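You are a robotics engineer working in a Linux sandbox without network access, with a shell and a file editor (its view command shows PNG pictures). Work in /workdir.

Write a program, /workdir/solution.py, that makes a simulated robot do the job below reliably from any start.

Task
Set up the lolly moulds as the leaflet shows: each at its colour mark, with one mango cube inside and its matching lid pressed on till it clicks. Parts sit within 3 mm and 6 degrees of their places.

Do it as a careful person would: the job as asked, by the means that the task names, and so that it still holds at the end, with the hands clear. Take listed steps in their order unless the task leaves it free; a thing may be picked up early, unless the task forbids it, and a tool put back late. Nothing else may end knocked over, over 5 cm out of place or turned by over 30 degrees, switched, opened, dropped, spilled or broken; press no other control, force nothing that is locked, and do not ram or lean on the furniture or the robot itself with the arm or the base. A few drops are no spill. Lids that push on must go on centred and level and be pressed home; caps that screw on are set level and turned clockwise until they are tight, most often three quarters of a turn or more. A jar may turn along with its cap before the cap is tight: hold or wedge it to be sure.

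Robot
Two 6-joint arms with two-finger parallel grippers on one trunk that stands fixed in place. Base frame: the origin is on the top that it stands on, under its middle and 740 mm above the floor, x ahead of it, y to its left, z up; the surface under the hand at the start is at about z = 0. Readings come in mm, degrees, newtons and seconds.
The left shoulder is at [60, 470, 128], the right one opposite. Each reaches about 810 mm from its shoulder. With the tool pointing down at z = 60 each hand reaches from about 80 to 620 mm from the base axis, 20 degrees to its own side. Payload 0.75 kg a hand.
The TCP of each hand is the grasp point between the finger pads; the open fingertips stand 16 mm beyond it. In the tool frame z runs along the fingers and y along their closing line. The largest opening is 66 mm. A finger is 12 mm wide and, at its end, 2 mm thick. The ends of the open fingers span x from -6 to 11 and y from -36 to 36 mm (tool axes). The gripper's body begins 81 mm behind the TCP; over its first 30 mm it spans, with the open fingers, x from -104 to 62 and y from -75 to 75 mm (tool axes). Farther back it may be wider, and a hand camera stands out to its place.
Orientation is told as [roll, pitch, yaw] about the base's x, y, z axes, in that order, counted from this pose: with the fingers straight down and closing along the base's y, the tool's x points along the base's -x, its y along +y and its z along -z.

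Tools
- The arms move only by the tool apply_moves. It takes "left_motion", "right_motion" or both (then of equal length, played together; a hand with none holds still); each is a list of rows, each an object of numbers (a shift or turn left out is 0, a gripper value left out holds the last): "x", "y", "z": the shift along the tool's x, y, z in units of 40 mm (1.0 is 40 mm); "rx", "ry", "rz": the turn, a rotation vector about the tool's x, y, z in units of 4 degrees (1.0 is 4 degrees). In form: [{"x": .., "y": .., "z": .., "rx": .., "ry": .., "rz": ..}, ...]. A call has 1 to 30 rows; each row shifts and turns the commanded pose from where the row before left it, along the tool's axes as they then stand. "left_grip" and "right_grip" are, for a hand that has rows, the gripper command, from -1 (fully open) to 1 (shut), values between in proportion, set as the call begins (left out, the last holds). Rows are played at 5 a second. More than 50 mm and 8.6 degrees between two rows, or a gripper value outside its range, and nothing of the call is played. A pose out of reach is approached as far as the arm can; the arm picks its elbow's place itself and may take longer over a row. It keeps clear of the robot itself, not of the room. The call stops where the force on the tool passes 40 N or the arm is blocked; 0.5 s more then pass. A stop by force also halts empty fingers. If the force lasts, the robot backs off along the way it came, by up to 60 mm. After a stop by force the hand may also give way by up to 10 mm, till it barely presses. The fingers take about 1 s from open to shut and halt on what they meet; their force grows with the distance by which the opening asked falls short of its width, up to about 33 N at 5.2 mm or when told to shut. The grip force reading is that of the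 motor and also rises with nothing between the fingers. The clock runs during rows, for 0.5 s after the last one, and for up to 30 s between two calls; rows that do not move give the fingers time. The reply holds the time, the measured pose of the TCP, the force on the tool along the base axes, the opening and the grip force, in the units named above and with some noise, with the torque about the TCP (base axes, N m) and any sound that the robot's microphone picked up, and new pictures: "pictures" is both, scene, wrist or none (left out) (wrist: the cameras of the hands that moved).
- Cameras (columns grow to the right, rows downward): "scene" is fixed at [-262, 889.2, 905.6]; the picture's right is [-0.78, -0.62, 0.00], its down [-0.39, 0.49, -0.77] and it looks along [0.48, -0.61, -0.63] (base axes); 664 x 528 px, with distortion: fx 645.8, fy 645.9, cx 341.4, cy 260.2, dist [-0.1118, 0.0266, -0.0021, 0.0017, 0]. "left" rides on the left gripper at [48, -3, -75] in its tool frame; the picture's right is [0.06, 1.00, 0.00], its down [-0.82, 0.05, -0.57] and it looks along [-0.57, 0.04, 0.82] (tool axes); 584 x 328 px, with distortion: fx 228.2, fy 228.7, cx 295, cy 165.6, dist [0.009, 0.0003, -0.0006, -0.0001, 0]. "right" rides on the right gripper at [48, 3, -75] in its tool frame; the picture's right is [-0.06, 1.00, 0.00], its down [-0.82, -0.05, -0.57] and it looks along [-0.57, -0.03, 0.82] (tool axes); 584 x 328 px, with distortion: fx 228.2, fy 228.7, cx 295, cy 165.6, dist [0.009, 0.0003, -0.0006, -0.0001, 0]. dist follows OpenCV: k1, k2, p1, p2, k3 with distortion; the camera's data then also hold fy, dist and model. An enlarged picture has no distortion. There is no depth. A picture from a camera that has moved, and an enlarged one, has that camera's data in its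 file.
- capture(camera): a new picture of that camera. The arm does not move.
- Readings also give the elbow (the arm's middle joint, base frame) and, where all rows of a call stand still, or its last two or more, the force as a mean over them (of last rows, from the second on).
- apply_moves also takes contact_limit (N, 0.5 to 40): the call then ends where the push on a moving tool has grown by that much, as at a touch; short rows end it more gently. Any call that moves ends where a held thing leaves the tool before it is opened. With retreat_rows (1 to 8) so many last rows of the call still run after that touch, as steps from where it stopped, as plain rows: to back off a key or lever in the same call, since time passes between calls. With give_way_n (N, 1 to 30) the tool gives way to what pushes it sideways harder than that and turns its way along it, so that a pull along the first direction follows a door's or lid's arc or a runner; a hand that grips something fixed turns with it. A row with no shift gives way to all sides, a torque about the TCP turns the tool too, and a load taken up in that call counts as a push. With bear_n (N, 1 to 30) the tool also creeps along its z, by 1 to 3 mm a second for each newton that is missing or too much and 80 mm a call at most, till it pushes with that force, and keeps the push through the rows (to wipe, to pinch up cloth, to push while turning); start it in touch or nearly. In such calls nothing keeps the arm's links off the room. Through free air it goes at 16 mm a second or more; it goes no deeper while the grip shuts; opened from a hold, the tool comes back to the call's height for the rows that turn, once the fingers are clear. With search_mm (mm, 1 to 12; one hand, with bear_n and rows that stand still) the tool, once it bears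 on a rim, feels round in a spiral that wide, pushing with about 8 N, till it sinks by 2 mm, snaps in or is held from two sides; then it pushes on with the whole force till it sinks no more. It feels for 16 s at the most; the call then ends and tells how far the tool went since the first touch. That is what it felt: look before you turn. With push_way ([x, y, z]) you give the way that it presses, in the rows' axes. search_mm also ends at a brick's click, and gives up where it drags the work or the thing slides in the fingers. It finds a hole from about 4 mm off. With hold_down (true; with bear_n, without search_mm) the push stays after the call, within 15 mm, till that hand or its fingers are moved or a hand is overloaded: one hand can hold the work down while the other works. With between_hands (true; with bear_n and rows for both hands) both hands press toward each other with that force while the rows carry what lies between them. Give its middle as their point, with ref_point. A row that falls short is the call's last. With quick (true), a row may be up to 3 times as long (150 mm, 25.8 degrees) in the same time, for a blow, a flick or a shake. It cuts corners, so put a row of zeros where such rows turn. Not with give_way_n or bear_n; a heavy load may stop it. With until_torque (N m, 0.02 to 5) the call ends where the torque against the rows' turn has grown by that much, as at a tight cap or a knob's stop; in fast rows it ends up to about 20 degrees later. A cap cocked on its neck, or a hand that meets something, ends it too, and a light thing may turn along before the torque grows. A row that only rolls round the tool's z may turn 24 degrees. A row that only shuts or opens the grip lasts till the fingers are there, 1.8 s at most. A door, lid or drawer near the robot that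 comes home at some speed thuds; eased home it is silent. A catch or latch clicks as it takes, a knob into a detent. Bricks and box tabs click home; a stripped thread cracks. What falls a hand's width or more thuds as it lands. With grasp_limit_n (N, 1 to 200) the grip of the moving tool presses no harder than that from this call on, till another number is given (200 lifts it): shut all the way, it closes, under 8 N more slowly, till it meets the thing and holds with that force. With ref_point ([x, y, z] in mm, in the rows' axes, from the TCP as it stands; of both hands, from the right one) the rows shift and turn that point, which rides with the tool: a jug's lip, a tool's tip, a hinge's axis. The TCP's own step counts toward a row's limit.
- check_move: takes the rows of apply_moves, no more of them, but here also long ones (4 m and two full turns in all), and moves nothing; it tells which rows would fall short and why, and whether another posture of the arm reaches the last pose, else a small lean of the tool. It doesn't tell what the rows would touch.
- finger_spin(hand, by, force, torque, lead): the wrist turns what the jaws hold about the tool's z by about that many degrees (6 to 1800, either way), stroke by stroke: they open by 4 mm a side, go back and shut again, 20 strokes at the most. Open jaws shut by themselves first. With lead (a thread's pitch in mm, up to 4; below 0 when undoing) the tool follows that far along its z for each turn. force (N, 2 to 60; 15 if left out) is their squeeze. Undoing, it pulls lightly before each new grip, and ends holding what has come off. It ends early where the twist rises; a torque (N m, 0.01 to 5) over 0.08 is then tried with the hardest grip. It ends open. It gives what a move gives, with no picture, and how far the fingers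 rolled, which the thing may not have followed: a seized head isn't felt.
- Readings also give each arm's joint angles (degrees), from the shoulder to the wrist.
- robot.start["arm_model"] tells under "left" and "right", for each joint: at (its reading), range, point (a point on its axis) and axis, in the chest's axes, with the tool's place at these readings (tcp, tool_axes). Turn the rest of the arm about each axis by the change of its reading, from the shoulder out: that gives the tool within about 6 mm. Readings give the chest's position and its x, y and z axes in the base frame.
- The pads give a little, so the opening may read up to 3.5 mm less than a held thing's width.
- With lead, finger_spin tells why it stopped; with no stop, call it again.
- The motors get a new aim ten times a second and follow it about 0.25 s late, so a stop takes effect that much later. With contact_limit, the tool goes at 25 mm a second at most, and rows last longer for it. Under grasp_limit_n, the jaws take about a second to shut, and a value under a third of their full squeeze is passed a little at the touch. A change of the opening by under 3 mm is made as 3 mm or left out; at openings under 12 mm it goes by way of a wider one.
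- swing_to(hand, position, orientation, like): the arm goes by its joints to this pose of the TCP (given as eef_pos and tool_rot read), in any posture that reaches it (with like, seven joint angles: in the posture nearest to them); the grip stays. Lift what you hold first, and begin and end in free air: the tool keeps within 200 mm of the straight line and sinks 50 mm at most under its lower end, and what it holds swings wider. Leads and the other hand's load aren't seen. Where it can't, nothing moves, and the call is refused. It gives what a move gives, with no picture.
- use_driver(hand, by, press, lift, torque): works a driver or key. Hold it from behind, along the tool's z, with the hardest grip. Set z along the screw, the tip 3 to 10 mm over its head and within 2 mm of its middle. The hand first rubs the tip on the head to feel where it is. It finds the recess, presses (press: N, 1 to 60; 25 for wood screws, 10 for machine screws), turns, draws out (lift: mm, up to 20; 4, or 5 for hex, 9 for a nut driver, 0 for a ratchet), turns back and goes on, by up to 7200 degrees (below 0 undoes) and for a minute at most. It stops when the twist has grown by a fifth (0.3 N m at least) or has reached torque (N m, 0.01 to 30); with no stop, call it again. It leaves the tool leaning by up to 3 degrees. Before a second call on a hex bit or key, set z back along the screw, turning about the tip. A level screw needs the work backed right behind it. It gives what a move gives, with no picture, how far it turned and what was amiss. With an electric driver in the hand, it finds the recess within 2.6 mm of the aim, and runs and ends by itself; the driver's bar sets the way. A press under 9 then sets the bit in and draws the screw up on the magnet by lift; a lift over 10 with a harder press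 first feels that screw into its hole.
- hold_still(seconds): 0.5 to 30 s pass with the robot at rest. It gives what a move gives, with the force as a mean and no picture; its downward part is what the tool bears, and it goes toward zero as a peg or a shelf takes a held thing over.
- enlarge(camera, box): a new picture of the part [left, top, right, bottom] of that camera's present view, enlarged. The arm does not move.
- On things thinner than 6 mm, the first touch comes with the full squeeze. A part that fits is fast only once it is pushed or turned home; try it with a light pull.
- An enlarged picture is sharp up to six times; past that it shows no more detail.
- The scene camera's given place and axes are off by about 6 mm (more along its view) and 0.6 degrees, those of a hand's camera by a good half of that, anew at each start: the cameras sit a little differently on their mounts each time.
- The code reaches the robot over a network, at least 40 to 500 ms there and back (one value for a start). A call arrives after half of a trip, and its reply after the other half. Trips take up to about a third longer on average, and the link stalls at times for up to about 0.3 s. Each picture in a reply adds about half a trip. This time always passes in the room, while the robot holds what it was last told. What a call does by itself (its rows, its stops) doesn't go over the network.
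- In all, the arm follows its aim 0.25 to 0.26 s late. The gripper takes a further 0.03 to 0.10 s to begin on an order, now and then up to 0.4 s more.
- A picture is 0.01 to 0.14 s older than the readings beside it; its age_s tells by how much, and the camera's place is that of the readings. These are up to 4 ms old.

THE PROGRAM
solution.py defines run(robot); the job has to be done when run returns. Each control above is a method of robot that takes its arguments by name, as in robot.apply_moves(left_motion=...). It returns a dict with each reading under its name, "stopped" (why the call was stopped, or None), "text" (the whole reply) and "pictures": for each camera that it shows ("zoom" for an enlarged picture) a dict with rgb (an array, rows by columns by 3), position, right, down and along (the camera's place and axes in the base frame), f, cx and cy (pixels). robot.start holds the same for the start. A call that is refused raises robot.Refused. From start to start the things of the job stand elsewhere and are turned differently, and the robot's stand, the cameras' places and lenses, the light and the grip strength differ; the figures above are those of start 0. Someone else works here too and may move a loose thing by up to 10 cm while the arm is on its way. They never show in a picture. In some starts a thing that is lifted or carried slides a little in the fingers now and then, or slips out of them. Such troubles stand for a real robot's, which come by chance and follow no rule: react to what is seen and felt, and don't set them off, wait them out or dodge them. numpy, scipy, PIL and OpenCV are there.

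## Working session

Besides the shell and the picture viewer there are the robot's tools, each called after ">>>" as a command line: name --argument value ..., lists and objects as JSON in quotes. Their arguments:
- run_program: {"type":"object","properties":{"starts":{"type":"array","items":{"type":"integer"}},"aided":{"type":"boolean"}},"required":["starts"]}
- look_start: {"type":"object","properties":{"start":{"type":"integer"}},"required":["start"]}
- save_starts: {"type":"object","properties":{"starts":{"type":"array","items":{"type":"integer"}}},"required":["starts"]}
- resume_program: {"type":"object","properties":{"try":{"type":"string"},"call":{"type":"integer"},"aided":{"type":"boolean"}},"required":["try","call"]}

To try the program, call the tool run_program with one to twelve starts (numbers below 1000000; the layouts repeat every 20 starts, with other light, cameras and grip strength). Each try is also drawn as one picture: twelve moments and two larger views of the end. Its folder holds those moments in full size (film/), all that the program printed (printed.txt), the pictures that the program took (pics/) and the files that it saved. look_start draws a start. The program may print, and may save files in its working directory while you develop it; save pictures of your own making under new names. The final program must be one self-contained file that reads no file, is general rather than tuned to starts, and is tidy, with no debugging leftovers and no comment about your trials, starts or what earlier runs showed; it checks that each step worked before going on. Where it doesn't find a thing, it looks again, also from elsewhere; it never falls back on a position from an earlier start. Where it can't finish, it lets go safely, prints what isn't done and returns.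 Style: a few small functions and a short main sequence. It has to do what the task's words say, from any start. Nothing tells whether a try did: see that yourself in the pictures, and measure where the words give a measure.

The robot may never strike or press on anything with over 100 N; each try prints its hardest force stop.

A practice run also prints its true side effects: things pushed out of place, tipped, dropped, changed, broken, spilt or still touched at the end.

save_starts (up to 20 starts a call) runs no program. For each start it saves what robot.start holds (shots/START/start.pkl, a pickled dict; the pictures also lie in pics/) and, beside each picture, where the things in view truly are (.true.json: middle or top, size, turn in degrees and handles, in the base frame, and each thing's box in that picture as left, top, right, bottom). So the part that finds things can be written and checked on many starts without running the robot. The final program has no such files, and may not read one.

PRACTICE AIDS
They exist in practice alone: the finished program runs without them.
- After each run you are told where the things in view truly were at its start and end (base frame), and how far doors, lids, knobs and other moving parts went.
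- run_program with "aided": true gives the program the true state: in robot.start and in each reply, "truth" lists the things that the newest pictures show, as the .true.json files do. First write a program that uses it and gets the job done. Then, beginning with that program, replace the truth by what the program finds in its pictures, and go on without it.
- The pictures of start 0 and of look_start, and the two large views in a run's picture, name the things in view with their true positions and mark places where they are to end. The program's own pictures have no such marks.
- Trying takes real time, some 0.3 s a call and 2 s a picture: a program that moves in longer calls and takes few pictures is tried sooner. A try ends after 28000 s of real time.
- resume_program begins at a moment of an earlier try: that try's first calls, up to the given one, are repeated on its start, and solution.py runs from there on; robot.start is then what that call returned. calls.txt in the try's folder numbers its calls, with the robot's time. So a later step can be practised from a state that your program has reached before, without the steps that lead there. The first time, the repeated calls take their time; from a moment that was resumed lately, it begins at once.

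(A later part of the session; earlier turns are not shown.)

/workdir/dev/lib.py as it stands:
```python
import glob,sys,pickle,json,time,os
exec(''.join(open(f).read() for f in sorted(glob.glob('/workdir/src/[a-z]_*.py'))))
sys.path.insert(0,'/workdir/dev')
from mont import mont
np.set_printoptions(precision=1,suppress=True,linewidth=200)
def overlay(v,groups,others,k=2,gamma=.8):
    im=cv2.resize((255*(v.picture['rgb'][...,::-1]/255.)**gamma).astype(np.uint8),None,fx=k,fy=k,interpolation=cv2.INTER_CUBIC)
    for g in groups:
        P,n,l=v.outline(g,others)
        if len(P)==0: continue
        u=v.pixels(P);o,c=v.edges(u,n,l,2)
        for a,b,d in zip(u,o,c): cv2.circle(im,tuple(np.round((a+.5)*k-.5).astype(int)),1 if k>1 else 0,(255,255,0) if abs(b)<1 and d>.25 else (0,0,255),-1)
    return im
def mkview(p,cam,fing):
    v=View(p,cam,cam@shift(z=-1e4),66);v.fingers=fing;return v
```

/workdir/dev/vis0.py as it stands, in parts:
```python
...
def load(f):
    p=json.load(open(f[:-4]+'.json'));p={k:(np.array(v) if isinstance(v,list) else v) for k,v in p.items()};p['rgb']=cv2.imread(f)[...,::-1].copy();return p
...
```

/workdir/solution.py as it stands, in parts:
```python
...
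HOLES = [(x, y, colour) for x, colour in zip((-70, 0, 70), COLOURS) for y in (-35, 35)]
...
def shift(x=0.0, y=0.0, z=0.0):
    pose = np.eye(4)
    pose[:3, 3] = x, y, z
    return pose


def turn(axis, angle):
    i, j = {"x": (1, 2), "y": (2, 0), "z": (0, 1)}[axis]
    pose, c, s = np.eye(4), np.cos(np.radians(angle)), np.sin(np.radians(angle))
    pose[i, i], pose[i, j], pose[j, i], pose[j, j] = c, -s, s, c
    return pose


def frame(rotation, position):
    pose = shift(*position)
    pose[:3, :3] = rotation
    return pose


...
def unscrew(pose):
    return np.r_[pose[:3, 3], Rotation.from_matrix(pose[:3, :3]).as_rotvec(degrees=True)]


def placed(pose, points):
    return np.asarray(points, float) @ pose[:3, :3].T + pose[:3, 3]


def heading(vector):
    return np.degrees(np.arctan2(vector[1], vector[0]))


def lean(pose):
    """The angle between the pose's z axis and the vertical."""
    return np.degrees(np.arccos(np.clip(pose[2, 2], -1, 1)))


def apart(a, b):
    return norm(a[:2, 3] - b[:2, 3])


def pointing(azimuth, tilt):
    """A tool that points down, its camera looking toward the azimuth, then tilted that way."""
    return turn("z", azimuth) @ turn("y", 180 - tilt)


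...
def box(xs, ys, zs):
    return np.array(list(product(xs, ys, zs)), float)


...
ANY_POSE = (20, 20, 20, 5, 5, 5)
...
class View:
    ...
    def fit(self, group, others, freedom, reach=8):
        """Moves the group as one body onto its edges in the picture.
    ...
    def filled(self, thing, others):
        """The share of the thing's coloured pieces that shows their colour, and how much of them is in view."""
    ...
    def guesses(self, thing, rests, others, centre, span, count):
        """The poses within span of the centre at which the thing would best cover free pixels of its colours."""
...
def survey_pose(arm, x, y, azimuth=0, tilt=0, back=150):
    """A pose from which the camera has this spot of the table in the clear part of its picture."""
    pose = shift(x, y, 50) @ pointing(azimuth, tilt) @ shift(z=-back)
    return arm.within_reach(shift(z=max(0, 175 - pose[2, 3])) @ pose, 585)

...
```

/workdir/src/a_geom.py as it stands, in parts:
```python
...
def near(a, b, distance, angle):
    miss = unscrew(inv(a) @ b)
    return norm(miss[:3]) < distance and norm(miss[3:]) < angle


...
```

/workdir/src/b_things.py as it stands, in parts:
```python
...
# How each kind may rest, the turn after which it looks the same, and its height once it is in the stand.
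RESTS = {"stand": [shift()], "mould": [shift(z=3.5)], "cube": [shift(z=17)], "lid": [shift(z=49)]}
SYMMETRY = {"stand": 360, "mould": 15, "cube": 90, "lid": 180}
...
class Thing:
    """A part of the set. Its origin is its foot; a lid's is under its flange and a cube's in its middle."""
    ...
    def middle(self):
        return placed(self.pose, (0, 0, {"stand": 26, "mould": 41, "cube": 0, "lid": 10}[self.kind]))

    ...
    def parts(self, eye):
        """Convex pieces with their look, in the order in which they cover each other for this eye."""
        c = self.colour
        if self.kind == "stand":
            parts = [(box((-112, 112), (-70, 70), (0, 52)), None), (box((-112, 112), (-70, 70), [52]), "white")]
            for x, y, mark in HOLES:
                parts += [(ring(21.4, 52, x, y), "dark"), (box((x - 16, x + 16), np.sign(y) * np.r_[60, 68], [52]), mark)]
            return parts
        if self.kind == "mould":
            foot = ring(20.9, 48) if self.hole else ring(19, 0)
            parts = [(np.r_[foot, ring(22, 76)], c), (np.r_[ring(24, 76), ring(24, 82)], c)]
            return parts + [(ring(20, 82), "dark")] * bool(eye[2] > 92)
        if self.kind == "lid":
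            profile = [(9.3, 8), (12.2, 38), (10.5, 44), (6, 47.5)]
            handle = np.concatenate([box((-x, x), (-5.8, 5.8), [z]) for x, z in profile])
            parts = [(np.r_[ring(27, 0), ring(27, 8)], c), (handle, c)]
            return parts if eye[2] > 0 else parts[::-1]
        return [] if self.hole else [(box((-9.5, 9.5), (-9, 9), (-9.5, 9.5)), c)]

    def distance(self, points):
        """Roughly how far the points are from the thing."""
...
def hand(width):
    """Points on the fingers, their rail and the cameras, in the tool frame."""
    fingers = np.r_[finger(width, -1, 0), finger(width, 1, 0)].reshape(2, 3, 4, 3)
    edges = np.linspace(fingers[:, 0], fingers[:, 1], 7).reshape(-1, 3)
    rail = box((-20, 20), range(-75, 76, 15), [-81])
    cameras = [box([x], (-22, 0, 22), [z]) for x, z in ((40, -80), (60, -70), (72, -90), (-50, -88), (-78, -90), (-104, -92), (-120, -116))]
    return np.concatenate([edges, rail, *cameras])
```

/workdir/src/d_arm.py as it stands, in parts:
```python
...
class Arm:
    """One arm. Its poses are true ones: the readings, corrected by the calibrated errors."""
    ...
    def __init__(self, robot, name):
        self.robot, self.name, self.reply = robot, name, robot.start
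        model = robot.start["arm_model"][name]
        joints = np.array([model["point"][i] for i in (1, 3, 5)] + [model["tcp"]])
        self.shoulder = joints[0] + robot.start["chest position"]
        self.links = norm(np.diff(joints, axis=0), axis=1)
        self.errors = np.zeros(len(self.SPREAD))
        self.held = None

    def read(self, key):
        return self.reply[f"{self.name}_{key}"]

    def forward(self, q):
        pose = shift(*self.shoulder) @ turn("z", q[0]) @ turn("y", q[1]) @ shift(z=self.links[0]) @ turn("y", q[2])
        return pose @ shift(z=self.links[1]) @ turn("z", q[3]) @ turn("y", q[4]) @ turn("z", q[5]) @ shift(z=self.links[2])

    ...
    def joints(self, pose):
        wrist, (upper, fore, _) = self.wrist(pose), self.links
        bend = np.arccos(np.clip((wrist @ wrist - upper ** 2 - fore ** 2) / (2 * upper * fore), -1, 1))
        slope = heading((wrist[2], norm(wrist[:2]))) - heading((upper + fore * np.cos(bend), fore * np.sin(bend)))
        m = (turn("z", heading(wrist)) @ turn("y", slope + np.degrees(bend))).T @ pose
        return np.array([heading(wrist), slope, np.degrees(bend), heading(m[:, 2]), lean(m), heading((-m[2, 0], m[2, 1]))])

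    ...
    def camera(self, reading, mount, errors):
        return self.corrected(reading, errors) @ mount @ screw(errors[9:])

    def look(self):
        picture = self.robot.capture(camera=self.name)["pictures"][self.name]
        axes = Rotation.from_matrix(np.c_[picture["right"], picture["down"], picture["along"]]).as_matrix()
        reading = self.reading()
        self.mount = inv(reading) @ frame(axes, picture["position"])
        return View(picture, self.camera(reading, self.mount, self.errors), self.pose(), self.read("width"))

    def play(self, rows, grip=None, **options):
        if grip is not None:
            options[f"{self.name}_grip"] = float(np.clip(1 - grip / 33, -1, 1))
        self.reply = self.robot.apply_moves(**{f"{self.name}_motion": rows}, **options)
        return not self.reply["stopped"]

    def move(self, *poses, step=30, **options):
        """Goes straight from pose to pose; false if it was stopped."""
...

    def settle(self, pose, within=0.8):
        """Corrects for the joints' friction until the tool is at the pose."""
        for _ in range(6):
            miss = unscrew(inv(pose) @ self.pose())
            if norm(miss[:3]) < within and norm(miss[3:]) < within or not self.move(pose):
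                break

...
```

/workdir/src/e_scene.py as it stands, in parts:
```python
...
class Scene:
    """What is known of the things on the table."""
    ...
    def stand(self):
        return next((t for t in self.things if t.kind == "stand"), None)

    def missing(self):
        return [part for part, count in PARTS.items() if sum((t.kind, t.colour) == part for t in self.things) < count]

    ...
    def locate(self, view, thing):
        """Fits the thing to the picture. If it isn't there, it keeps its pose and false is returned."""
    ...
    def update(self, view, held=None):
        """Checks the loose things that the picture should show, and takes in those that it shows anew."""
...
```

```bash
cd /workdir; python3 - <<'E'
p='src/b_things.py'; s=open(p).read()
s=s.replace('[(box((-9.5, 9.5), (-9, 9), (-9.5, 9.5)), c)]','[(box((-8.2, 8.2), (-8.2, 8.2), (-8, 8)), c)]').replace('"cube": [shift(z=17)]','"cube": [shift(z=16)]')
open(p,'w').write(s)
p='src/d_arm.py'; s=open(p).read()
a=s.index('    def settle(')
s=s[:a]+'''    def settle(self, pose, within=0.7):
        """Corrects for the joints' friction until the tool is at the pose."""
        for _ in range(7):
            if near(self.pose(), pose, within, within) or not self.move(pose, step=10):
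                break

    def within_reach(self, pose, limit=596):
        """The pose, drawn in level toward the shoulder as far as the arm needs."""
        wrist = self.wrist(pose)
        excess = max(0, 1 - np.sqrt(max(limit ** 2 - wrist[2] ** 2, 0)) / norm(wrist[:2]))
        return shift(*(-excess * wrist[:2])) @ pose

    def raised(self, pose):
        """The pose, lifted until the hand and what it holds pass over everything on the table."""
        points = hand(self.read("width"))
        if self.held:
            points = np.r_[points, placed(self.in_hand, [(0, 0, -40 * (self.held.kind == "lid") - 10)])]
        return self.within_reach(shift(z=max(0, 145 - placed(pose, points)[:, 2].min())) @ pose)

    def travel(self, goal, **options):
        """Goes over the things to the goal. The tool turns as the joints would turn it, so none runs into its limit."""
        start = self.pose()
        if near(start, goal, 25, 20):
            return self.move(goal, **options)
        up, over = self.raised(start), self.raised(goal)
        a, b = self.joints(up), self.joints(over)
        count = int(max(apart(up, over) / 30, norm(b - a) / 8)) + 1
        route = [self.raised(frame(self.forward(a + f * (b - a))[:3, :3], (up + f * (over - up))[:3, 3]))
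                 for f in np.arange(1, count + 1) / count]
        return self.move(up, *route, goal, **options)

    def park(self):
        rest = shift(230, self.shoulder[1] * 1.1, 230) @ pointing(0, 0)
        return near(self.pose(), rest, 40, 20) or self.travel(rest)
'''
s=s.replace('''        self.held = None
''','''        self.held = self.in_hand = None
''')
open(p,'w').write(s)
E
cat > src/f_plan.py <<'E'


# ---------------------------------------------------------------- choosing how to take and put a thing

TILTS = (0, 12, 24, 34, 42, 49, 56, -15, -30)
PAD = shift(x=-4, z=-8)  # from the middle of the finger pads to the TCP
BACK = shift(z=-70)  # from a grasp to where the hand looks before it
RISE = {"mould": 60, "cube": 25, "lid": 53}  # from a thing's place up to where it is aimed


def grips(kind):
    """The ways to hold a thing: the tool's pose in its frame, the width held, and a cost."""
    if kind == "mould":
        return [(shift(z=66) @ pointing(0, tilt) @ PAD, 44, 0) for tilt in TILTS]
    if kind == "cube":
        return [(shift(z=3) @ pointing(0, tilt) @ PAD, 18, 0) for tilt in (0, 20)]
    return [(shift(z=z) @ pointing(side, tilt) @ PAD, width, cost) for tilt in TILTS
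            for side, z, width, cost in ((0, 26, 12, 0), (90, 34, 24, 15))]


def effort(arm, tool, opening, obstacles, via):
    """How awkward it is for the arm to work at this pose and at the one that it comes by."""
    reach = max(norm(arm.wrist(tool)), norm(arm.wrist(via)))
    if reach > 602:
        return np.inf
    q = np.abs([arm.joints(tool), arm.joints(via)])
    slack = min(((175, 84, 168, 175, 126, 175) - q).min(), q[:, 4].min() - 5)
    if slack < 3:
        return np.inf
    points = np.concatenate([placed(tool + f * (via - tool), hand(opening)) for f in (0, 0.3)])
    gap = min([t.distance(points).min() for t in obstacles if norm(t.middle() - tool[:3, 3]) < 330] + [points[:, 2].min() + 2])
    leaflet = (points[:, 0] - 0.55 * points[:, 2] - 480).max()
    cost = max(0, reach - 575) ** 2 / 25 + max(0, 15 - slack) ** 2 / 8 + max(0, 10 - gap) ** 2 + max(0, leaflet) / 2
    return cost + (180 - lean(tool)) / 4 + (q[0, 3] + q[0, 5]) / 40 if gap > 0 else np.inf


def easiest(arm, tools, opening, obstacles, via):
    """The cost and the pose of the best of these tool poses. The one that the hand is at is preferred."""
    now = arm.pose()
    costs = [effort(arm, tool, opening, obstacles, via(tool)) - 6 * near(now, via(tool), 40, 7) for tool in tools]
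    return min(costs), tools[int(np.argmin(costs))]


def best_put(scene, arm, kind, hole, in_hand, width):
    seat = scene.seat(hole, kind)
    if kind == "cube":
        tools = [shift(*seat[:2, 3], 88 + abs(tilt) / 8) @ pointing(azimuth, tilt) @ shift(*-in_hand[:3, 3])
                 for tilt in TILTS for azimuth in range(0, 360, 15)]
    else:
        tools = [seat @ turn("z", yaw) @ inv(in_hand) for yaw in range(0, 360, SYMMETRY[kind])]
    obstacles = [t for t in scene.things if t.hole != hole and t is not arm.held]
    return easiest(arm, tools, width + 12, obstacles, lambda tool: shift(z=RISE[kind]) @ tool)


def best_take(scene, arms, kind, hole):
    """The arm, the thing, the tool's pose, the grip and its width with which the hole is served best, or None."""
    best = (np.inf, None)
    things = [t for t in scene.things if t.kind == kind and not t.hole and t.colour in (hole[2], "mango")]
    for arm, (grip, width, extra) in product(arms, grips(kind)):
        put = None
        for thing in things:
            tools = [thing.pose @ turn("z", yaw) @ grip for yaw in range(0, 360, SYMMETRY[kind])]
            cost, tool = easiest(arm, tools, width + 18, [t for t in scene.things if t is not thing], lambda tool: tool @ BACK)
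            if cost + extra - 6 < best[0]:
                put = best_put(scene, arm, kind, hole, inv(grip), width)[0] if put is None else put
                if cost + extra + put < best[0]:
                    best = cost + extra + put, (arm, thing, tool, grip, width)
    return best[1]
E
cat > src/g_steps.py <<'E'


# ---------------------------------------------------------------- looking round

SPOTS = [(x, y) for x in (330, 200, 470) for y in (-40, 130, -210, 300, -380, 450, -540)]


def survey_pose(arm, x, y, swing=0, tilt=0, back=150):
    """A pose from which the camera has this spot of the table in the clear part of its picture."""
    pose = shift(x, y, 50) @ pointing(heading((x, y) - arm.shoulder[:2]) + swing, tilt) @ shift(z=-back)
    return arm.within_reach(shift(z=max(0, 175 - pose[2, 3])) @ pose, 585)


def go(arms, arm, pose, **options):
    """Sends one arm to the pose, the other being out of its way."""
    for other in arms:
        if other is not arm:
            other.park()
    return arm.travel(pose, **options)


def search(scene, arms, kinds, around):
    """Looks over the table, nearest spots first, until no thing of these kinds is missing."""
    for x, y in sorted(SPOTS, key=lambda spot: norm(np.subtract(spot, around))):
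        if not any(kind in kinds for kind, _ in scene.missing()):
            return True
        arm = arms[int(y < 0)]
        go(arms, arm, survey_pose(arm, x, y, back=180))
        scene.update(arm.look())
    return not any(kind in kinds for kind, _ in scene.missing())


def adjust(arms, shots, stand):
    """Finds the arms' errors and the stand's pose that explain the shots best; returns each shot's miss."""
    n = len(Arm.SPREAD)

    def misses(x):
        pose, found = shift(x[-3], x[-2]) @ turn("z", x[-1]), []
        for arm, reading, mount, seen, weight in shots:
            now = arm.camera(reading, mount, x[arms.index(arm) * n:][:n] * Arm.SPREAD) @ seen
            found.append(weight @ np.r_[(now - pose)[:3, 3], unscrew(now @ inv(pose))[3:]])
        return np.array(found)

    x = np.r_[np.concatenate([arm.errors / Arm.SPREAD for arm in arms]), stand.pose[:2, 3], heading(stand.pose[:, 0])]
    x = least_squares(lambda x: np.r_[misses(x).ravel(), x[:-3]], x, loss="soft_l1", f_scale=2.5).x
    for arm, errors in zip(arms, x[:-3].reshape(2, n)):
        arm.errors = errors * Arm.SPREAD
    stand.pose = shift(x[-3], x[-2]) @ turn("z", x[-1])
    return norm(misses(x), axis=1)


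def calibrate(arms, stand):
    """Lets each hand camera see the stand from all round, which tells how far the arm's readings are off."""
    shots = []
    for arm in arms[::-1]:
        for swing, tilt in ((0, 0), (-70, 10), (-140, -15), (-140, -45), (-30, 45), (30, 25), (70, 10), (140, -15), (140, -45), (0, 50)):
            go(arms, arm, survey_pose(arm, *stand.pose[:2, 3], swing, tilt, 130))
            view = arm.look()
            seen = Thing("stand", "white", stand.rest)
            for seen.pose in [stand.pose] + view.guesses(seen, [], 4):
                score, information = view.fit([seen], [], ANY_POSE, (10, 10, 8, 6, 5, 4, 3, 3, 0, 0))
                if score > 0.6 and view.filled(seen, [])[0] > 0.4:
                    spread = inv(information) * 2 + np.diag([0.2] * 3 + [0.08] * 3) ** 2
                    shots.append((arm, arm.reading(), arm.mount, inv(view.camera) @ seen.pose, inv(np.linalg.cholesky(spread))))
                    misses = adjust(arms, shots, stand)
                    break
    while shots and misses.max() > 6:
        del shots[misses.argmax()]
        misses = adjust(arms, shots, stand)
    return all(sum(shot[0] is arm for shot in shots) >= 7 for arm in arms)


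# ---------------------------------------------------------------- taking and putting

def approach(scene, arms, kind, hole):
    """Brings a hand before a thing that suits the hole, until a look from there confirms the plan."""
    view = None
    for _ in range(6):
        plan = best_take(scene, arms, kind, hole)
        if plan is None:
            search(scene, arms, [kind], scene.stand.pose[:2, 3])
            continue
        arm, thing, tool, _, width = plan
        if view and thing.seen is view and near(arm.pose(), tool @ BACK, 15, 16):
            return plan
        go(arms, arm, tool @ BACK, grip=66)
        view = arm.look()
        scene.update(view)


def take(arm, thing, tool, grip, width):
    arm.move(tool @ shift(z=-45), grip=width + 18)
    for back in (30, 12):
        arm.move(tool @ shift(z=-back), step=10)
    arm.settle(tool, 1.0)
    arm.play([{}] * 4, grip=0, grasp_limit_n=4 if thing.kind == "cube" else 200)
    if abs(arm.read("width") - width) > 6:
        arm.play([{}] * 2, grip=width + 18)
        arm.move(tool @ BACK)
        return False
    arm.held, arm.in_hand = thing, inv(grip)
    arm.move(arm.within_reach(shift(z=45) @ arm.pose()), step=12)
    return True


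def measure_held(scene, arm, view):
    thing, tool = arm.held, arm.pose()
    thing.pose = tool @ arm.in_hand
    score, _ = view.fit([thing], [], (4, 1, 4, 0.7, 3, 1), (16, 10, 6, 4, 3, 0), tool)
    if score > 0.5:
        arm.in_hand = inv(tool) @ thing.pose
    return score > 0.5


def aim(scene, arm, hole):
    """Brings the held thing over its place, until a look from there confirms the aim. Returns the tool's goal."""
    kind, view = arm.held.kind, None
    for _ in range(4):
        cost, tool = best_put(scene, arm, kind, hole, arm.in_hand, arm.read("width"))
        over = shift(z=RISE[kind]) @ tool
        if view and near(arm.pose(), over, 6, 4):
            return tool
        arm.travel(over)
        arm.settle(over, 1.5)
        view = arm.look()
        measure_held(scene, arm, view)
        scene.locate(view, scene.stand)


def put(scene, arm, hole, tool):
    thing = arm.held
    settle_at, *steps = {"mould": (53, 42, 28, 14, 3), "cube": (12, 0), "lid": (10, 6, 2)}[thing.kind]
    arm.move(shift(z=settle_at + 8) @ tool, step=10)
    arm.settle(shift(z=settle_at) @ tool, 0.5)
    for height in steps:
        arm.move(shift(z=height) @ tool, step=5)
    if thing.kind == "lid":
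        arm.play([{}] * 15, bear_n=28, push_way=(-arm.pose()[2, :3]).tolist())
    arm.play([{}] * 4, grip=arm.read("width") + {"mould": 14, "cube": 8, "lid": 14}[thing.kind])
    arm.held, thing.hole, thing.pose = None, hole, scene.seat(hole, thing.kind)
    arm.move(arm.within_reach(shift(z=35) @ arm.pose()), step=12)
    arm.move(arm.within_reach(tool @ shift(z=-90)), grip=66)
    view = arm.look()
    scene.locate(view, scene.stand)
    return True


def serve(scene, arms, kind, hole):
    """Fetches a thing of this kind and puts it at the hole."""
    for _ in range(3):
        plan = approach(scene, arms, kind, hole)
        if plan and take(*plan):
            tool = aim(scene, plan[0], hole)
            if tool is not None and put(scene, plan[0], hole, tool):
                return True
            return False
    return False


def run(robot):
    scene, arms = Scene(), [Arm(robot, "left"), Arm(robot, "right")]
    search(scene, arms, ["stand"], (330, -40))
    calibrate(arms, scene.stand)
    scene.things = [scene.stand]
    search(scene, arms, ["mould", "cube"], (280, 300))
    for kind, arm in (("mould", arms[0]), ("cube", arms[0]), ("lid", arms[1])):
        search(scene, arms, [kind], (330, 0.7 * arm.shoulder[1]))
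        for hole in sorted(HOLES, key=lambda hole: -norm(scene.seat(hole, kind)[:3, 3] - arm.shoulder)):
            if not serve(scene, arms, kind, hole):
                print(f"Not done: the {kind} at a {hole[2]} mark and what follows it.")
                return
    for arm in arms:
        arm.park()
E
cat > dev/wrap.py <<'E'


# ======== dev tracing (not part of the final program)
import pickle as _pk, time as _time, traceback as _tb
np.set_printoptions(precision=1, suppress=True, linewidth=250)
_LOG = open("log.txt", "w"); _VIEWS = []; _S = {"calls": 0}
def _log(*a):
    print(f"[{_S['calls']}]", *a, file=_LOG, flush=True)
def _fmt(x):
    if isinstance(x, Thing): return f"{x.colour[0]}{x.kind}@{x.middle().round()}"
    if isinstance(x, Arm): return x.name
    if isinstance(x, np.ndarray) and x.shape == (4, 4): return f"<{x[:3,3]} az{heading(-x[:,0]):.0f} t{180-lean(x):.0f}>"
    if isinstance(x, (Scene, View)): return ""
    if isinstance(x, (tuple, list)): return "(" + " ".join(_fmt(y) for y in x) + ")"
    if isinstance(x, float): return f"{x:.1f}"
    return str(x)
def _trace(name):
    f = globals().get(name)
    if f is None: return
    def g(*a, **k):
        r = f(*a, **k); _log(name, _fmt([x for x in a if not isinstance(x, (list, Scene, View))]), "->", _fmt(r)); return r
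    globals()[name] = g
for _n in ("search", "calibrate", "approach", "take", "aim", "put", "serve", "best_take", "press", "check", "holds_cube", "set_down", "let_go"): _trace(_n)
_adj = adjust
def adjust(arms, shots, stand):
    r = _adj(arms, shots, stand)
    if len(shots) >= 17: _log("adjust", len(shots), r.max().round(1), unscrew(stand.pose))
    return r
_mh = measure_held
def measure_held(scene, arm, view, *a):
    b = arm.in_hand; r = _mh(scene, arm, view, *a); d = arm.in_hand
    m = placed(inv(arm.held.pose), arm.held.middle()) if arm.held else np.zeros(3)
    _log("held", r, "moved in tool axes", placed(d, m) - placed(b, m), unscrew(d @ inv(b))[3:]); return r
_loc = Scene.locate
def _locate(self, view, thing, *a, **k):
    b = thing.pose; r = _loc(self, view, thing, *a, **k)
    if thing.kind == "stand" and thing in self.things: _log("stand", r, (thing.pose - b)[:3, 3], round(unscrew(thing.pose @ inv(b))[5], 2))
    return r
Scene.locate = _locate
_upd = Scene.update
def _update(self, view, *a, **k):
    b = {t: t.middle() for t in self.things}; _upd(self, view, *a, **k)
    ch = ["-" + _fmt(t) for t in b if t not in self.things] + ["+" + _fmt(t) for t in self.things if t not in b]
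    ch += [f"~{_fmt(t)}{t.middle()-b[t]}" for t in self.things if t in b and norm(t.middle() - b[t]) > 3]
    if ch: _log("update", *ch)
Scene.update = _update
_look = Arm.look
def _snap():
    if _VIEWS and "scene" in _S: _VIEWS[-1]["things"] = [(t.kind, t.colour, t.rest, t.pose, t.hole) for t in _S["scene"].things]
def _lookw(self):
    v = _look(self); _S["calls"] += 1
    _VIEWS.append(dict(call=_S["calls"], arm=self.name, picture={k: x for k, x in v.picture.items() if k != "rgb"}, camera=v.camera, tool=self.pose(), width=self.read("width"), in_hand=self.in_hand if self.held else None))
    _snap(); _VIEWS[-1]["before"] = _VIEWS[-1].get("things"); _S["fresh"] = True
    _log("look", len(_VIEWS) - 1, self.name, _fmt(self.pose())); return v
Arm.look = _lookw
_play = Arm.play
def _playw(self, rows, grip=None, **o):
    if _S.pop("fresh", 0): _snap()
    r = _play(self, rows, grip, **o); _S["calls"] += 1; p = self.reply
    extra = [l for l in p["text"].split("\n") if not l.startswith(("left_", "right_", "chest", "t:")) and l.strip()]
    _log(f"  {self.name[0]} n{len(rows)} {_fmt(self.pose())} F{np.array(self.read('ft_force'))} w{self.read('width')}/{self.read('gripper_force')}", "" if grip is None else f"g{grip:.0f}", {k: _fmt(x) for k, x in o.items()} or "", "STOP " + p["stopped"] if p["stopped"] else "", *extra)
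    return r
Arm.play = _playw
_si = Scene.__init__
def _sinit(self, *a): _si(self, *a); _S["scene"] = self
Scene.__init__ = _sinit
_ai = Arm.__init__
def _ainit(self, *a): _ai(self, *a); _S[self.name] = self
Arm.__init__ = _ainit
_run = run
def run(robot):
    t0 = _time.time(); c0 = _time.process_time()
    try: _run(robot)
    except Exception: _log(_tb.format_exc()); print(_tb.format_exc()[-600:])
    _snap(); _pk.dump(dict(views=_VIEWS, errors={n: _S[n].errors for n in ("left", "right")}), open("views.pkl", "wb"))
    print(f"calls {_S['calls']} looks {len(_VIEWS)} real {_time.time()-t0:.0f} cpu {_time.process_time()-c0:.0f}")
E
cat > build.sh <<'E'
#!/bin/bash
cd /workdir; cat src/[a-z]_*.py > solution.py
if [ "$1" != final ]; then cat dev/wrap.py $1 >> solution.py; fi
python3 -m py_compile solution.py && wc -l solution.py
E
chmod +x build.sh; ./build.sh
cat > dev/plan_all.py <<'E'
exec(open('/workdir/dev/lib.py').read())
class R: pass
def world(s):
    r=R();r.start=pickle.load(open(f'/workdir/shots/{s}/start.pkl','rb'));arms=[Arm(r,'left'),Arm(r,'right')];sc=Scene()
    tr=json.load(open(f'/workdir/shots/{s}/pics/000_scene.true.json'))['things']
    mk=lambda k,c,x,y,yaw:sc.things.append(Thing(k,c,RESTS[k][0],shift(x,y)@turn('z',yaw)@RESTS[k][0]))
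    st=[t for t in tr if t['name']=='lolly stand'][0];mk('stand','white',*st['centre'][:2],st['yaw'])
    ms=sorted([t for t in tr if t['name']=='lolly mould'],key=lambda t:t['centre'][1])
    for t,c in zip(ms,('orange','orange','green','green','purple','purple')): mk('mould',c,*t['centre'][:2],0)
    for t in tr:
        if t['name']=='mango cube': mk('cube','mango',*t['centre'][:2],t['yaw'])
    ls=sorted([t for t in tr if t['name']=='stick lid'],key=lambda t:-t['centre'][1])
    yaw=ls[0]['yaw'];d=np.array([np.cos(np.radians(yaw)),np.sin(np.radians(yaw))]);d*=-np.sign(d[1]);o=np.array(ls[0]['centre'][:2]);e=np.array([-d[1],d[0]])
    e*=1 if o[0]<355 else -1
    for i,c in enumerate(('green','purple','orange')):
        for j in (0,1): mk('lid',c,*(o+80*i*d+90*j*e),yaw)
    return sc,arms,len(ms)
if __name__=='__main__':
  for s in map(int,sys.argv[1:]):
    try: sc,arms,n=world(s)
    except Exception as ex: print(s,'skip',ex);continue
    out=[];t0=time.time()
    for kind,arm in (('mould',arms[0]),('cube',arms[0]),('lid',arms[1])):
        out.append('|')
        for hole in sorted(HOLES,key=lambda h:-norm(sc.seat(h,kind)[:3,3]-arm.shoulder)):
            p=best_take(sc,arms,kind,hole)
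            if p is None: out.append('NONE');continue
            a,t,tool,g,w=p;c,tp=best_put(sc,a,kind,hole,inv(g),w)
            c1=effort(a,tool,w+18,[x for x in sc.things if x is not t],tool@BACK)
            out.append(f"{a.name[0] if a is not arm else ''}{180-lean(tp):.0f}{'e' if w==24 else ''}:{c1:.0f}+{c:.0f}");t.hole=hole;t.pose=sc.seat(hole,kind)
    print(s,n,f'{time.time()-t0:.0f}s',*out)
E
python3 dev/plan_all.py 0 2 4 6 8 10 12 14 16 18 > /tmp/p0.txt & python3 dev/plan_all.py 1 3 5 7 9 11 13 15 17 19 > /tmp/p1.txt; wait; cat /tmp/p0.txt /tmp/p1.txt | sort -n
```

```text
809 solution.py
0 6 4s | 12:3+5 12:3+5 0:0+1 0:1+0 0:0+1 0:0+1 | 12:0+3 12:1+3 0:1+0 0:1+0 0:1+0 0:1+0 | 34:12+11 34:12+9 24:9+6 24:10+6 0:2+0 0:2+0
1 6 4s | 24:7+9 12:3+9 12:3+4 0:0+0 0:0+0 0:1+0 | 24:0+6 12:1+4 12:1+3 0:1+0 0:1+0 0:1+0 | 24e:8+9 24e:7+7 24e:8+6 12:5+6 0:2+2 0:1+2
2 6 4s | 24:6+8 15:4+9 12:3+6 0:0+6 12:35+5 0:0+1 | 24:1+6 12:1+5 12:1+3 12:1+3 0:1+0 0:1+0 | 34:12+16 24:9+8 24:9+8 0:1+5 0:2+4 0:1+1
3 6 3s | 34:9+13 34:11+11 24:6+8 24:6+8 12:3+4 0:0+6 | 34:1+9 34:1+9 24:1+6 24:1+6 12:1+3 12:1+3 | 15:5+7 0:2+1 0:2+1 0:1+2 0:2+1 0:1+1
4 6 3s | 34:12+11 34:11+11 34:9+11 15:4+9 12:3+7 12:3+6 | 34:1+9 34:1+9 34:1+9 24:1+6 12:1+3 12:1+3 | 24:9+7 12:5+5 12:6+4 0:2+1 0:2+1 0:2+1
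5 6 3s | 34:9+11 24:7+8 24:6+8 15:4+9 12:4+4 0:0+0 | 34:1+9 24:1+6 24:1+6 12:1+6 12:1+3 0:1+0 | 15:6+7 0:2+2 0:2+1 0:2+2 0:2+1 0:2+2
6 6 4s | 34:9+16 r24:6+8 34:10+11 24:6+8 24:6+8 12:3+6 | 42:1+11 34:1+9 34:2+9 24:1+6 12:2+5 12:0+3 | 0:2+1 0:2+0 0:2+1 0:2+1 0:2+1 0:2+1
7 6 4s | 34:9+11 24:7+8 15:4+9 12:3+4 0:0+5 0:0+0 | 34:1+9 24:1+6 12:1+6 12:1+3 0:1+2 0:1+0 | 34:12+21 30:9+11 12:5+5 15:5+7 0:2+1 0:1+2
8 6 4s | 24:7+8 12:3+4 12:3+4 0:0+0 0:3+0 0:1+0 | 24:0+6 12:1+3 12:1+3 0:1+0 0:1+0 0:1+0 | 49:71+14 34:12+16 30:9+12 24:9+7 12:5+4 0:2+2
9 6 3s | 49:17+14 42:14+13 34:11+11 24:7+8 12:3+4 0:0+5 | 49:1+12 42:1+11 34:1+9 24:1+6 12:1+3 0:1+2 | 15:5+10 12:5+4 0:2+2 0:2+1 0:2+1 0:2+1
10 6 3s | 42:14+13 34:11+11 34:9+11 24:6+8 15:4+9 0:0+7 | 42:1+11 34:1+9 34:1+9 24:1+6 12:1+5 12:1+3 | 15:6+7 0:2+2 0:2+2 0:2+1 0:2+2 0:2+2
11 6 3s | 49:17+14 r34:9+11 34:10+15 34:9+11 24:6+8 24:6+8 | 49:1+13 42:1+11 34:1+11 34:1+9 24:1+6 r0:6+0 | 12:5+6 0:2+2 0:2+1 0:2+1 0:2+1 0:2+1
12 6 4s | 24:6+8 15:4+11 12:3+7 12:3+4 0:0+1 0:0+1 | 24:0+6 24:1+6 12:1+3 12:1+3 0:1+0 0:1+0 | 56e:19+22 30:9+11 24:9+11 12:5+4 12:5+5 0:1+1
13 6 2s | 42:32+13 34:11+13 24:6+9 24:6+8 12:3+4 0:0+1 | 42:1+11 34:1+9 24:1+6 NONE NONE NONE | 0:2+2 0:2+2 0:2+2 0:2+2 0:2+2 0:2+2
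14 6 4s | 24:6+8 12:3+4 12:3+4 0:0+0 0:0+0 0:0+0 | 24:0+6 12:1+3 12:1+3 0:1+0 0:1+0 0:1+0 | l56:22+18 34:12+16 30:9+11 24:9+7 12:5+6 0:1+2
15 6 3s | 42:15+12 34:12+11 24:6+8 15:4+9 12:3+4 0:0+0 | 42:1+11 34:1+9 24:1+6 12:1+4 12:1+3 0:1+0 | 49e:17+18 24:9+10 30:10+11 12:5+5 12:6+4 0:2+1
16 6 3s | 56:19+19 49:17+15 r24:8+9 34:11+11 24:6+8 12:3+9 | 56:1+19 49:1+13 42:1+11 34:1+9 24:1+6 12:1+3 | 0:1+8 0:1+1 0:2+1 0:2+1 0:2+1 0:2+1
17 6 3s | 49:17+14 42:14+12 34:9+11 24:7+8 12:3+4 0:0+6 | 49:1+13 42:1+11 34:1+9 24:1+6 12:1+3 12:1+3 | 30:9+11 15:6+7 12:5+4 0:2+1 0:2+1 0:2+1
18 6 4s | 24:7+10 24:8+8 12:3+4 0:0+1 0:0+0 0:0+1 | 24:1+6 24:1+6 12:1+3 0:1+0 0:1+0 0:1+0 | 24e:8+7 12e:4+4 12e:4+3 0:1+2 0:2+2 0:1+2
19 6 4s | 34:10+11 34:10+11 15:4+9 12:3+6 0:0+0 0:0+1 | 34:1+9 34:1+9 12:1+6 12:1+3 0:1+0 0:1+0 | 0:2+1 0:2+2 0:2+1 0:2+2 0:2+1 0:2+2
```

>>> run_program --starts '[3]'

```text
start 3: the program ran to its end; ended at 875 s after 614 calls; force stops 0; side effects: none; picture: runs/007_start3/film.png
truly, at the start (base frame, mm): lolly stand middle [337.0, -68.0, 26.0], turned 3.0 degrees; lolly mould middle [383.0, 230.0, 45.0], turned -90.0 degrees; mango cube middle [250.0, 285.0, 17.0], turned -90.0 degrees; lolly mould middle [468.0, 230.0, 45.0], turned -90.0 degrees; mango cube middle [292.0, 285.0, 17.0], turned -90.0 degrees; lolly mould middle [383.0, 150.0, 45.0], turned -90.0 degrees; mango cube middle [250.0, 230.0, 17.0], turned -90.0 degrees; lolly mould middle [468.0, 150.0, 45.0], turned -90.0 degrees; mango cube middle [292.0, 230.0, 17.0], turned -90.0 degrees; lolly mould middle [383.0, 310.0, 45.0], turned -90.0 degrees; mango cube middle [250.0, 175.0, 17.0], turned -90.0 degrees; lolly mould middle [468.0, 310.0, 45.0], turned -90.0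 degrees; mango cube middle [292.0, 175.0, 17.0], turned -90.0 degrees; stick lid middle [434.0, -312.0, 55.0], turned -106.0 degrees; stick lid middle [347.0, -288.0, 55.0], turned -106.0 degrees; stick lid middle [390.0, -466.0, 55.0], turned -106.0 degrees
truly, at the end (base frame, mm): lolly stand middle [337.0, -67.0, 26.0], turned 3.0 degrees; lolly mould middle [265.0, -35.0, 48.0], turned 92.0 degrees; lolly mould middle [269.0, -105.0, 48.0], turned -145.0 degrees; lolly mould middle [336.0, -32.0, 48.0], turned -87.0 degrees; mango cube middle [264.0, -33.0, 20.0], turned 52.0 degrees; lolly mould middle [338.0, -101.0, 48.0], turned -137.0 degrees; lolly mould middle [405.0, -27.0, 48.0], turned -126.0 degrees; lolly mould middle [409.0, -97.0, 48.0], turned -135.0 degrees; stick lid middle [269.0, -105.0, 89.0], turned -176.0 degrees; stick lid middle [265.0, -35.0, 89.0], turned -177.0 degrees; stick lid middle [338.0, -101.0, 89.0], turned -177.0 degrees; stick lid middle [336.0, -32.0, 90.0], turned 169.0 degrees; stick lid middle [409.0, -97.0, 89.0], turned -177.0 degrees; stick lid middle [405.0, -27.0, 89.0], turned 2.0 degrees; napkin middle [351.0, 557.0, 18.0], its own corners [[315.0, 511.0, 1.0], [266.0, 579.0, 15.0], [380.0, 658.0, 1.0], [467.0, 447.0, 1.0]], 32% lying open; lolly lid tray middle [367.0, -377.0, 25.0], turned -106.0 degrees
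calls 614 looks 84 real 778 cpu 72
```

View /workdir/runs/007_start3/film.png

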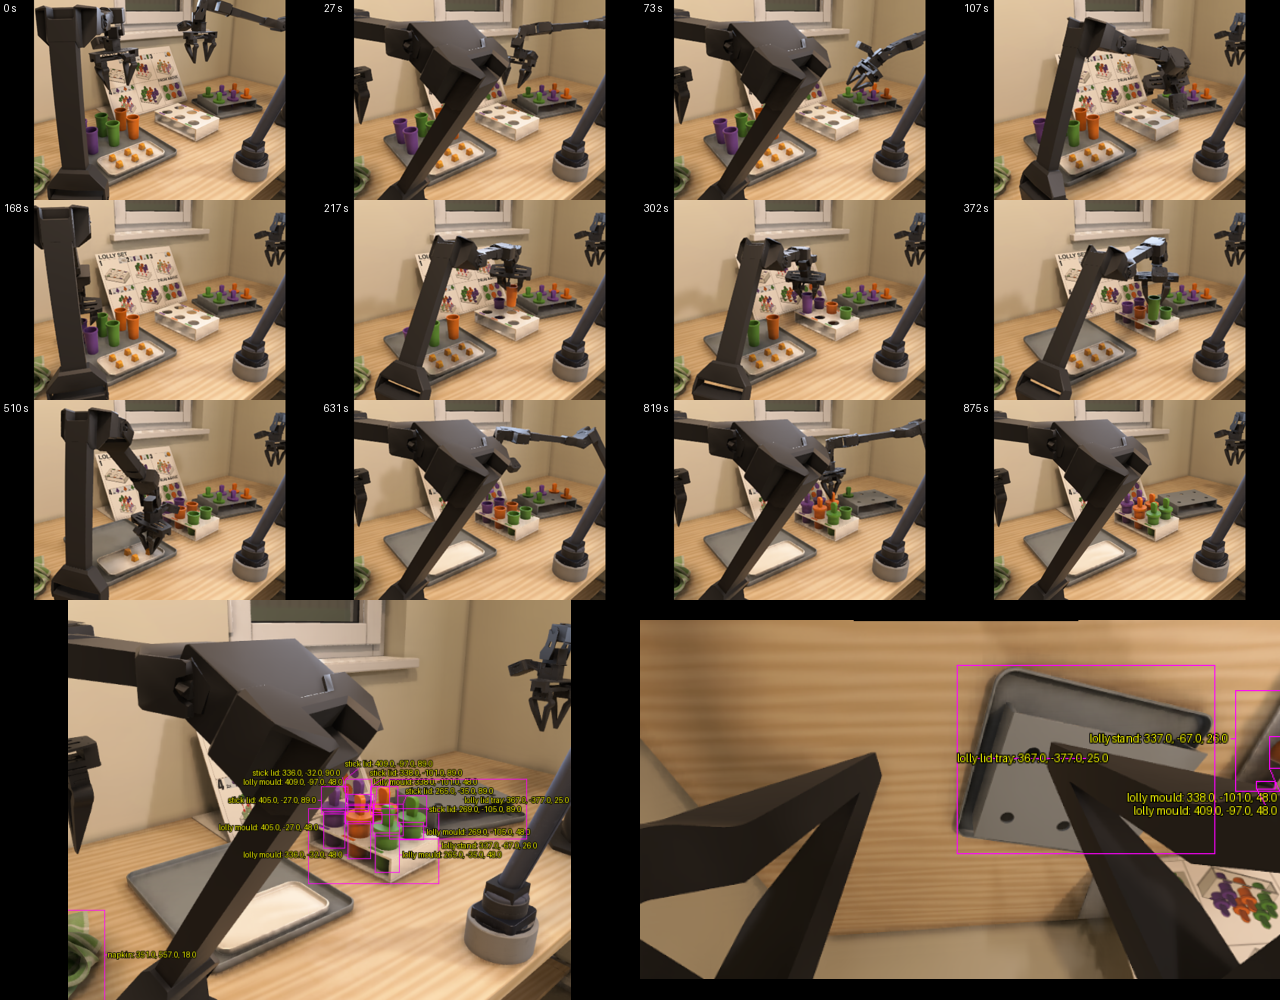

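```bash
cd /workdir; grep -v '^\[[0-9]*\]   [lr] ' runs/007_start3/log.txt | grep -v 'look\|best_take\|approach\|serve\|put \|take \|aim ' | cut -c1-220 | head -120
```

```text
[3] update +wstand@[343. -77.  26.] +gmould@[471. 217.  44.] +omould@[473. 140.  44.] +omould@[388. 139.  43.] +pmould@[471. 289.  44.]
[3] search ((330 -40)) -> True
[39] adjust 17 2.8 [339.7 -66.5   0.    0.    0.    3.2]
[41] adjust 18 2.9 [339.9 -66.7   0.    0.    0.    3.1]
[43] adjust 19 3.0 [339.9 -66.9   0.    0.    0.    3.2]
[46] adjust 20 3.2 [339.9 -67.2   0.    0.    0.    3.2]
[46] calibrate (wstand@[340. -67.  26.]) -> True
[48] update +gmould@[471. 230.  43.] +gmould@[385. 229.  43.] +omould@[471. 149.  43.] +pmould@[385. 310.  43.] +pmould@[470. 311.  44.] +mcube@[294. 176.  16.] +mcube@[294. 231.  16.] +mcube@[293. 287.  16.] +mcube@[251
[50] update +omould@[387. 148.  43.] +mcube@[253. 286.  16.]
[50] search ((280 300)) -> True
[50] search ((330 329.1)) -> True
[70] held True moved in tool axes [-2.1  1.4 -2. ] [-0.  -0.6  0.1]
[70] stand True [ 0.3 -0.3  0.3] 0.43
[86] stand True [1.8 3.4 2.2] -2.48
[88] update ~gmould@[472. 232.  44.][-0.3  3.6  1.3]
[101] held True moved in tool axes [ 1.6  1.4 -2. ] [ 0.  -0.3 -0.1]
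[101] stand True [ 1.4 -2.6 -0.7] 1.32
[110] held True moved in tool axes [ 0.4  0.3 -0.2] [-0.1  0.1 -0. ]
[110] stand True [-0.6  1.3  0.5] -0.58
[121] stand True [-3.1 -1.3 -1.8] 1.28
[133] held True moved in tool axes [ 0.9  1.1 -1.2] [ 0.2 -0.1 -0.2]
[133] stand True [ 0.8 -0.2  3. ] 0.02
[149] stand True [-0.9 -0.5 -2.4] 0.45
[165] held True moved in tool axes [ 2.5  0.9 -1.1] [ 0.4  0.1 -0.3]
[165] stand False [0. 0. 0.] -0.0
[177] stand True [-0.5  1.2  1.3] 0.04
[194] held True moved in tool axes [2.  0.5 0.7] [ 0.8  2.9 -0.4]
[194] stand True [ 0.7 -0.9  0.1] -0.02
[205] stand True [0.1 0.4 0.1] 0.05
[227] held True moved in tool axes [ 2.5 -0.9 -2.5] [ 0.2  0.3 -0.1]
[227] stand True [ 0.9 -1.5  0.7] -1.44
[243] stand True [-0.4 -0.3 -0.7] 0.1
[243] search ((330 329.1)) -> True
[260] held True moved in tool axes [ 2.8  0.1 -5.3] [-0.   1.6  0. ]
[260] stand True [-0.1  2.5  0.6] 0.56
[273] stand True [-0.3 -1.  -1.7] 0.77
[284] held True moved in tool axes [-1.8  0.1  0.5] [-0.  -0.4 -0. ]
[284] stand True [ 0.1 -0.3  1.5] -0.57
[297] stand True [-0.1  0.  -0.8] 0.38
[308] held True moved in tool axes [-1.5  0.1 -1.4] [ 0.   0.1 -0.1]
[308] stand True [ 1.5 -0.3  1.1] -0.74
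[321] stand True [-1.7  0.5 -0.7] 0.7
[337] held True moved in tool axes [ 0.4  0.5 -1.7] [-0.   0.4 -0. ]
[337] stand False [0. 0. 0.] -0.0
[350] stand True [-0.3  0.8  0.2] 0.03
[367] held True moved in tool axes [-0.1  0.4  2.2] [ 0.  -0.7 -0.1]
[367] stand False [0. 0. 0.] -0.0
[376] stand True [ 0.9 -0.3 -0.4] -0.36
[389] held True moved in tool axes [-1.8  0.  -2.1] [-0.   0.3 -0. ]
[389] stand True [-0.  -0.4  0.8] -0.08
[402] stand True [-0.6  0.3 -0.1] 0.02
[406] update +glid@[ 438. -309.   59.] +olid@[ 306. -440.   60.] +olid@[ 394. -465.   59.] +plid@[ 417. -387.   59.] +plid@[ 328. -362.   60.]
[408] update +glid@[ 351. -287.   59.]
[408] search ((330 -328.9)) -> True
[430] held True moved in tool axes [ 1.4 -1.1  0.6] [0.4 1.9 0.3]
[430] stand True [-0.3  0.6 -0.9] 0.19
[445] stand True [0.2 0.  0.1] -0.07
[448] update ~olid@[ 393. -463.   62.][-0.8  1.9  2.4] ~plid@[ 416. -385.   60.][-0.4  3.2 -0.3]
[465] held True moved in tool axes [ 0.9  0.9 -2.3] [-0.1 -3.1 -0. ]
[465] stand True [ 1.   0.1 -0. ] -0.25
[480] stand True [0.1 0.  0.3] 0.14
[482] update ~plid@[ 415. -387.   62.][-1.  -2.2  2.3]
[496] held True moved in tool axes [ 0.7  0.8 -0.2] [-0.1 -1.7  0. ]
[496] stand True [-0.2  1.   1.2] 0.46
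[511] stand True [-0.7  0.9  0.9] -0.89
[513] update ~glid@[ 438. -310.   58.][ 1.3 -1.1 -2.8]
[527] held True moved in tool axes [ 0.4  0.9 -2.7] [-0.  -3.4  0. ]
[527] stand True [ 0.1 -1.5 -2.7] 0.99
[536] held True moved in tool axes [-0.  -0.3  0.5] [0.  1.7 0. ]
[536] stand True [ 0.5 -1.1 -0. ] -0.42
[551] stand True [-0.1  0.1  1. ] -0.18
[566] held True moved in tool axes [ 0.3  0.6 -3. ] [-0.2 -3.9 -0.1]
[566] stand True [0.2 1.5 1.2] -0.26
[581] stand True [-0.4  0.1 -0.6] -0.21
[583] update ~glid@[ 435. -311.   61.][-3.  -0.4  3.2]
[598] held True moved in tool axes [ 0.7  1.  -1.9] [-0.1 -2.1 -0. ]
[598] stand True [-0.   0.1  0.1] 0.61
[613] stand True [-0.2 -0.5  0.6] -0.3
```

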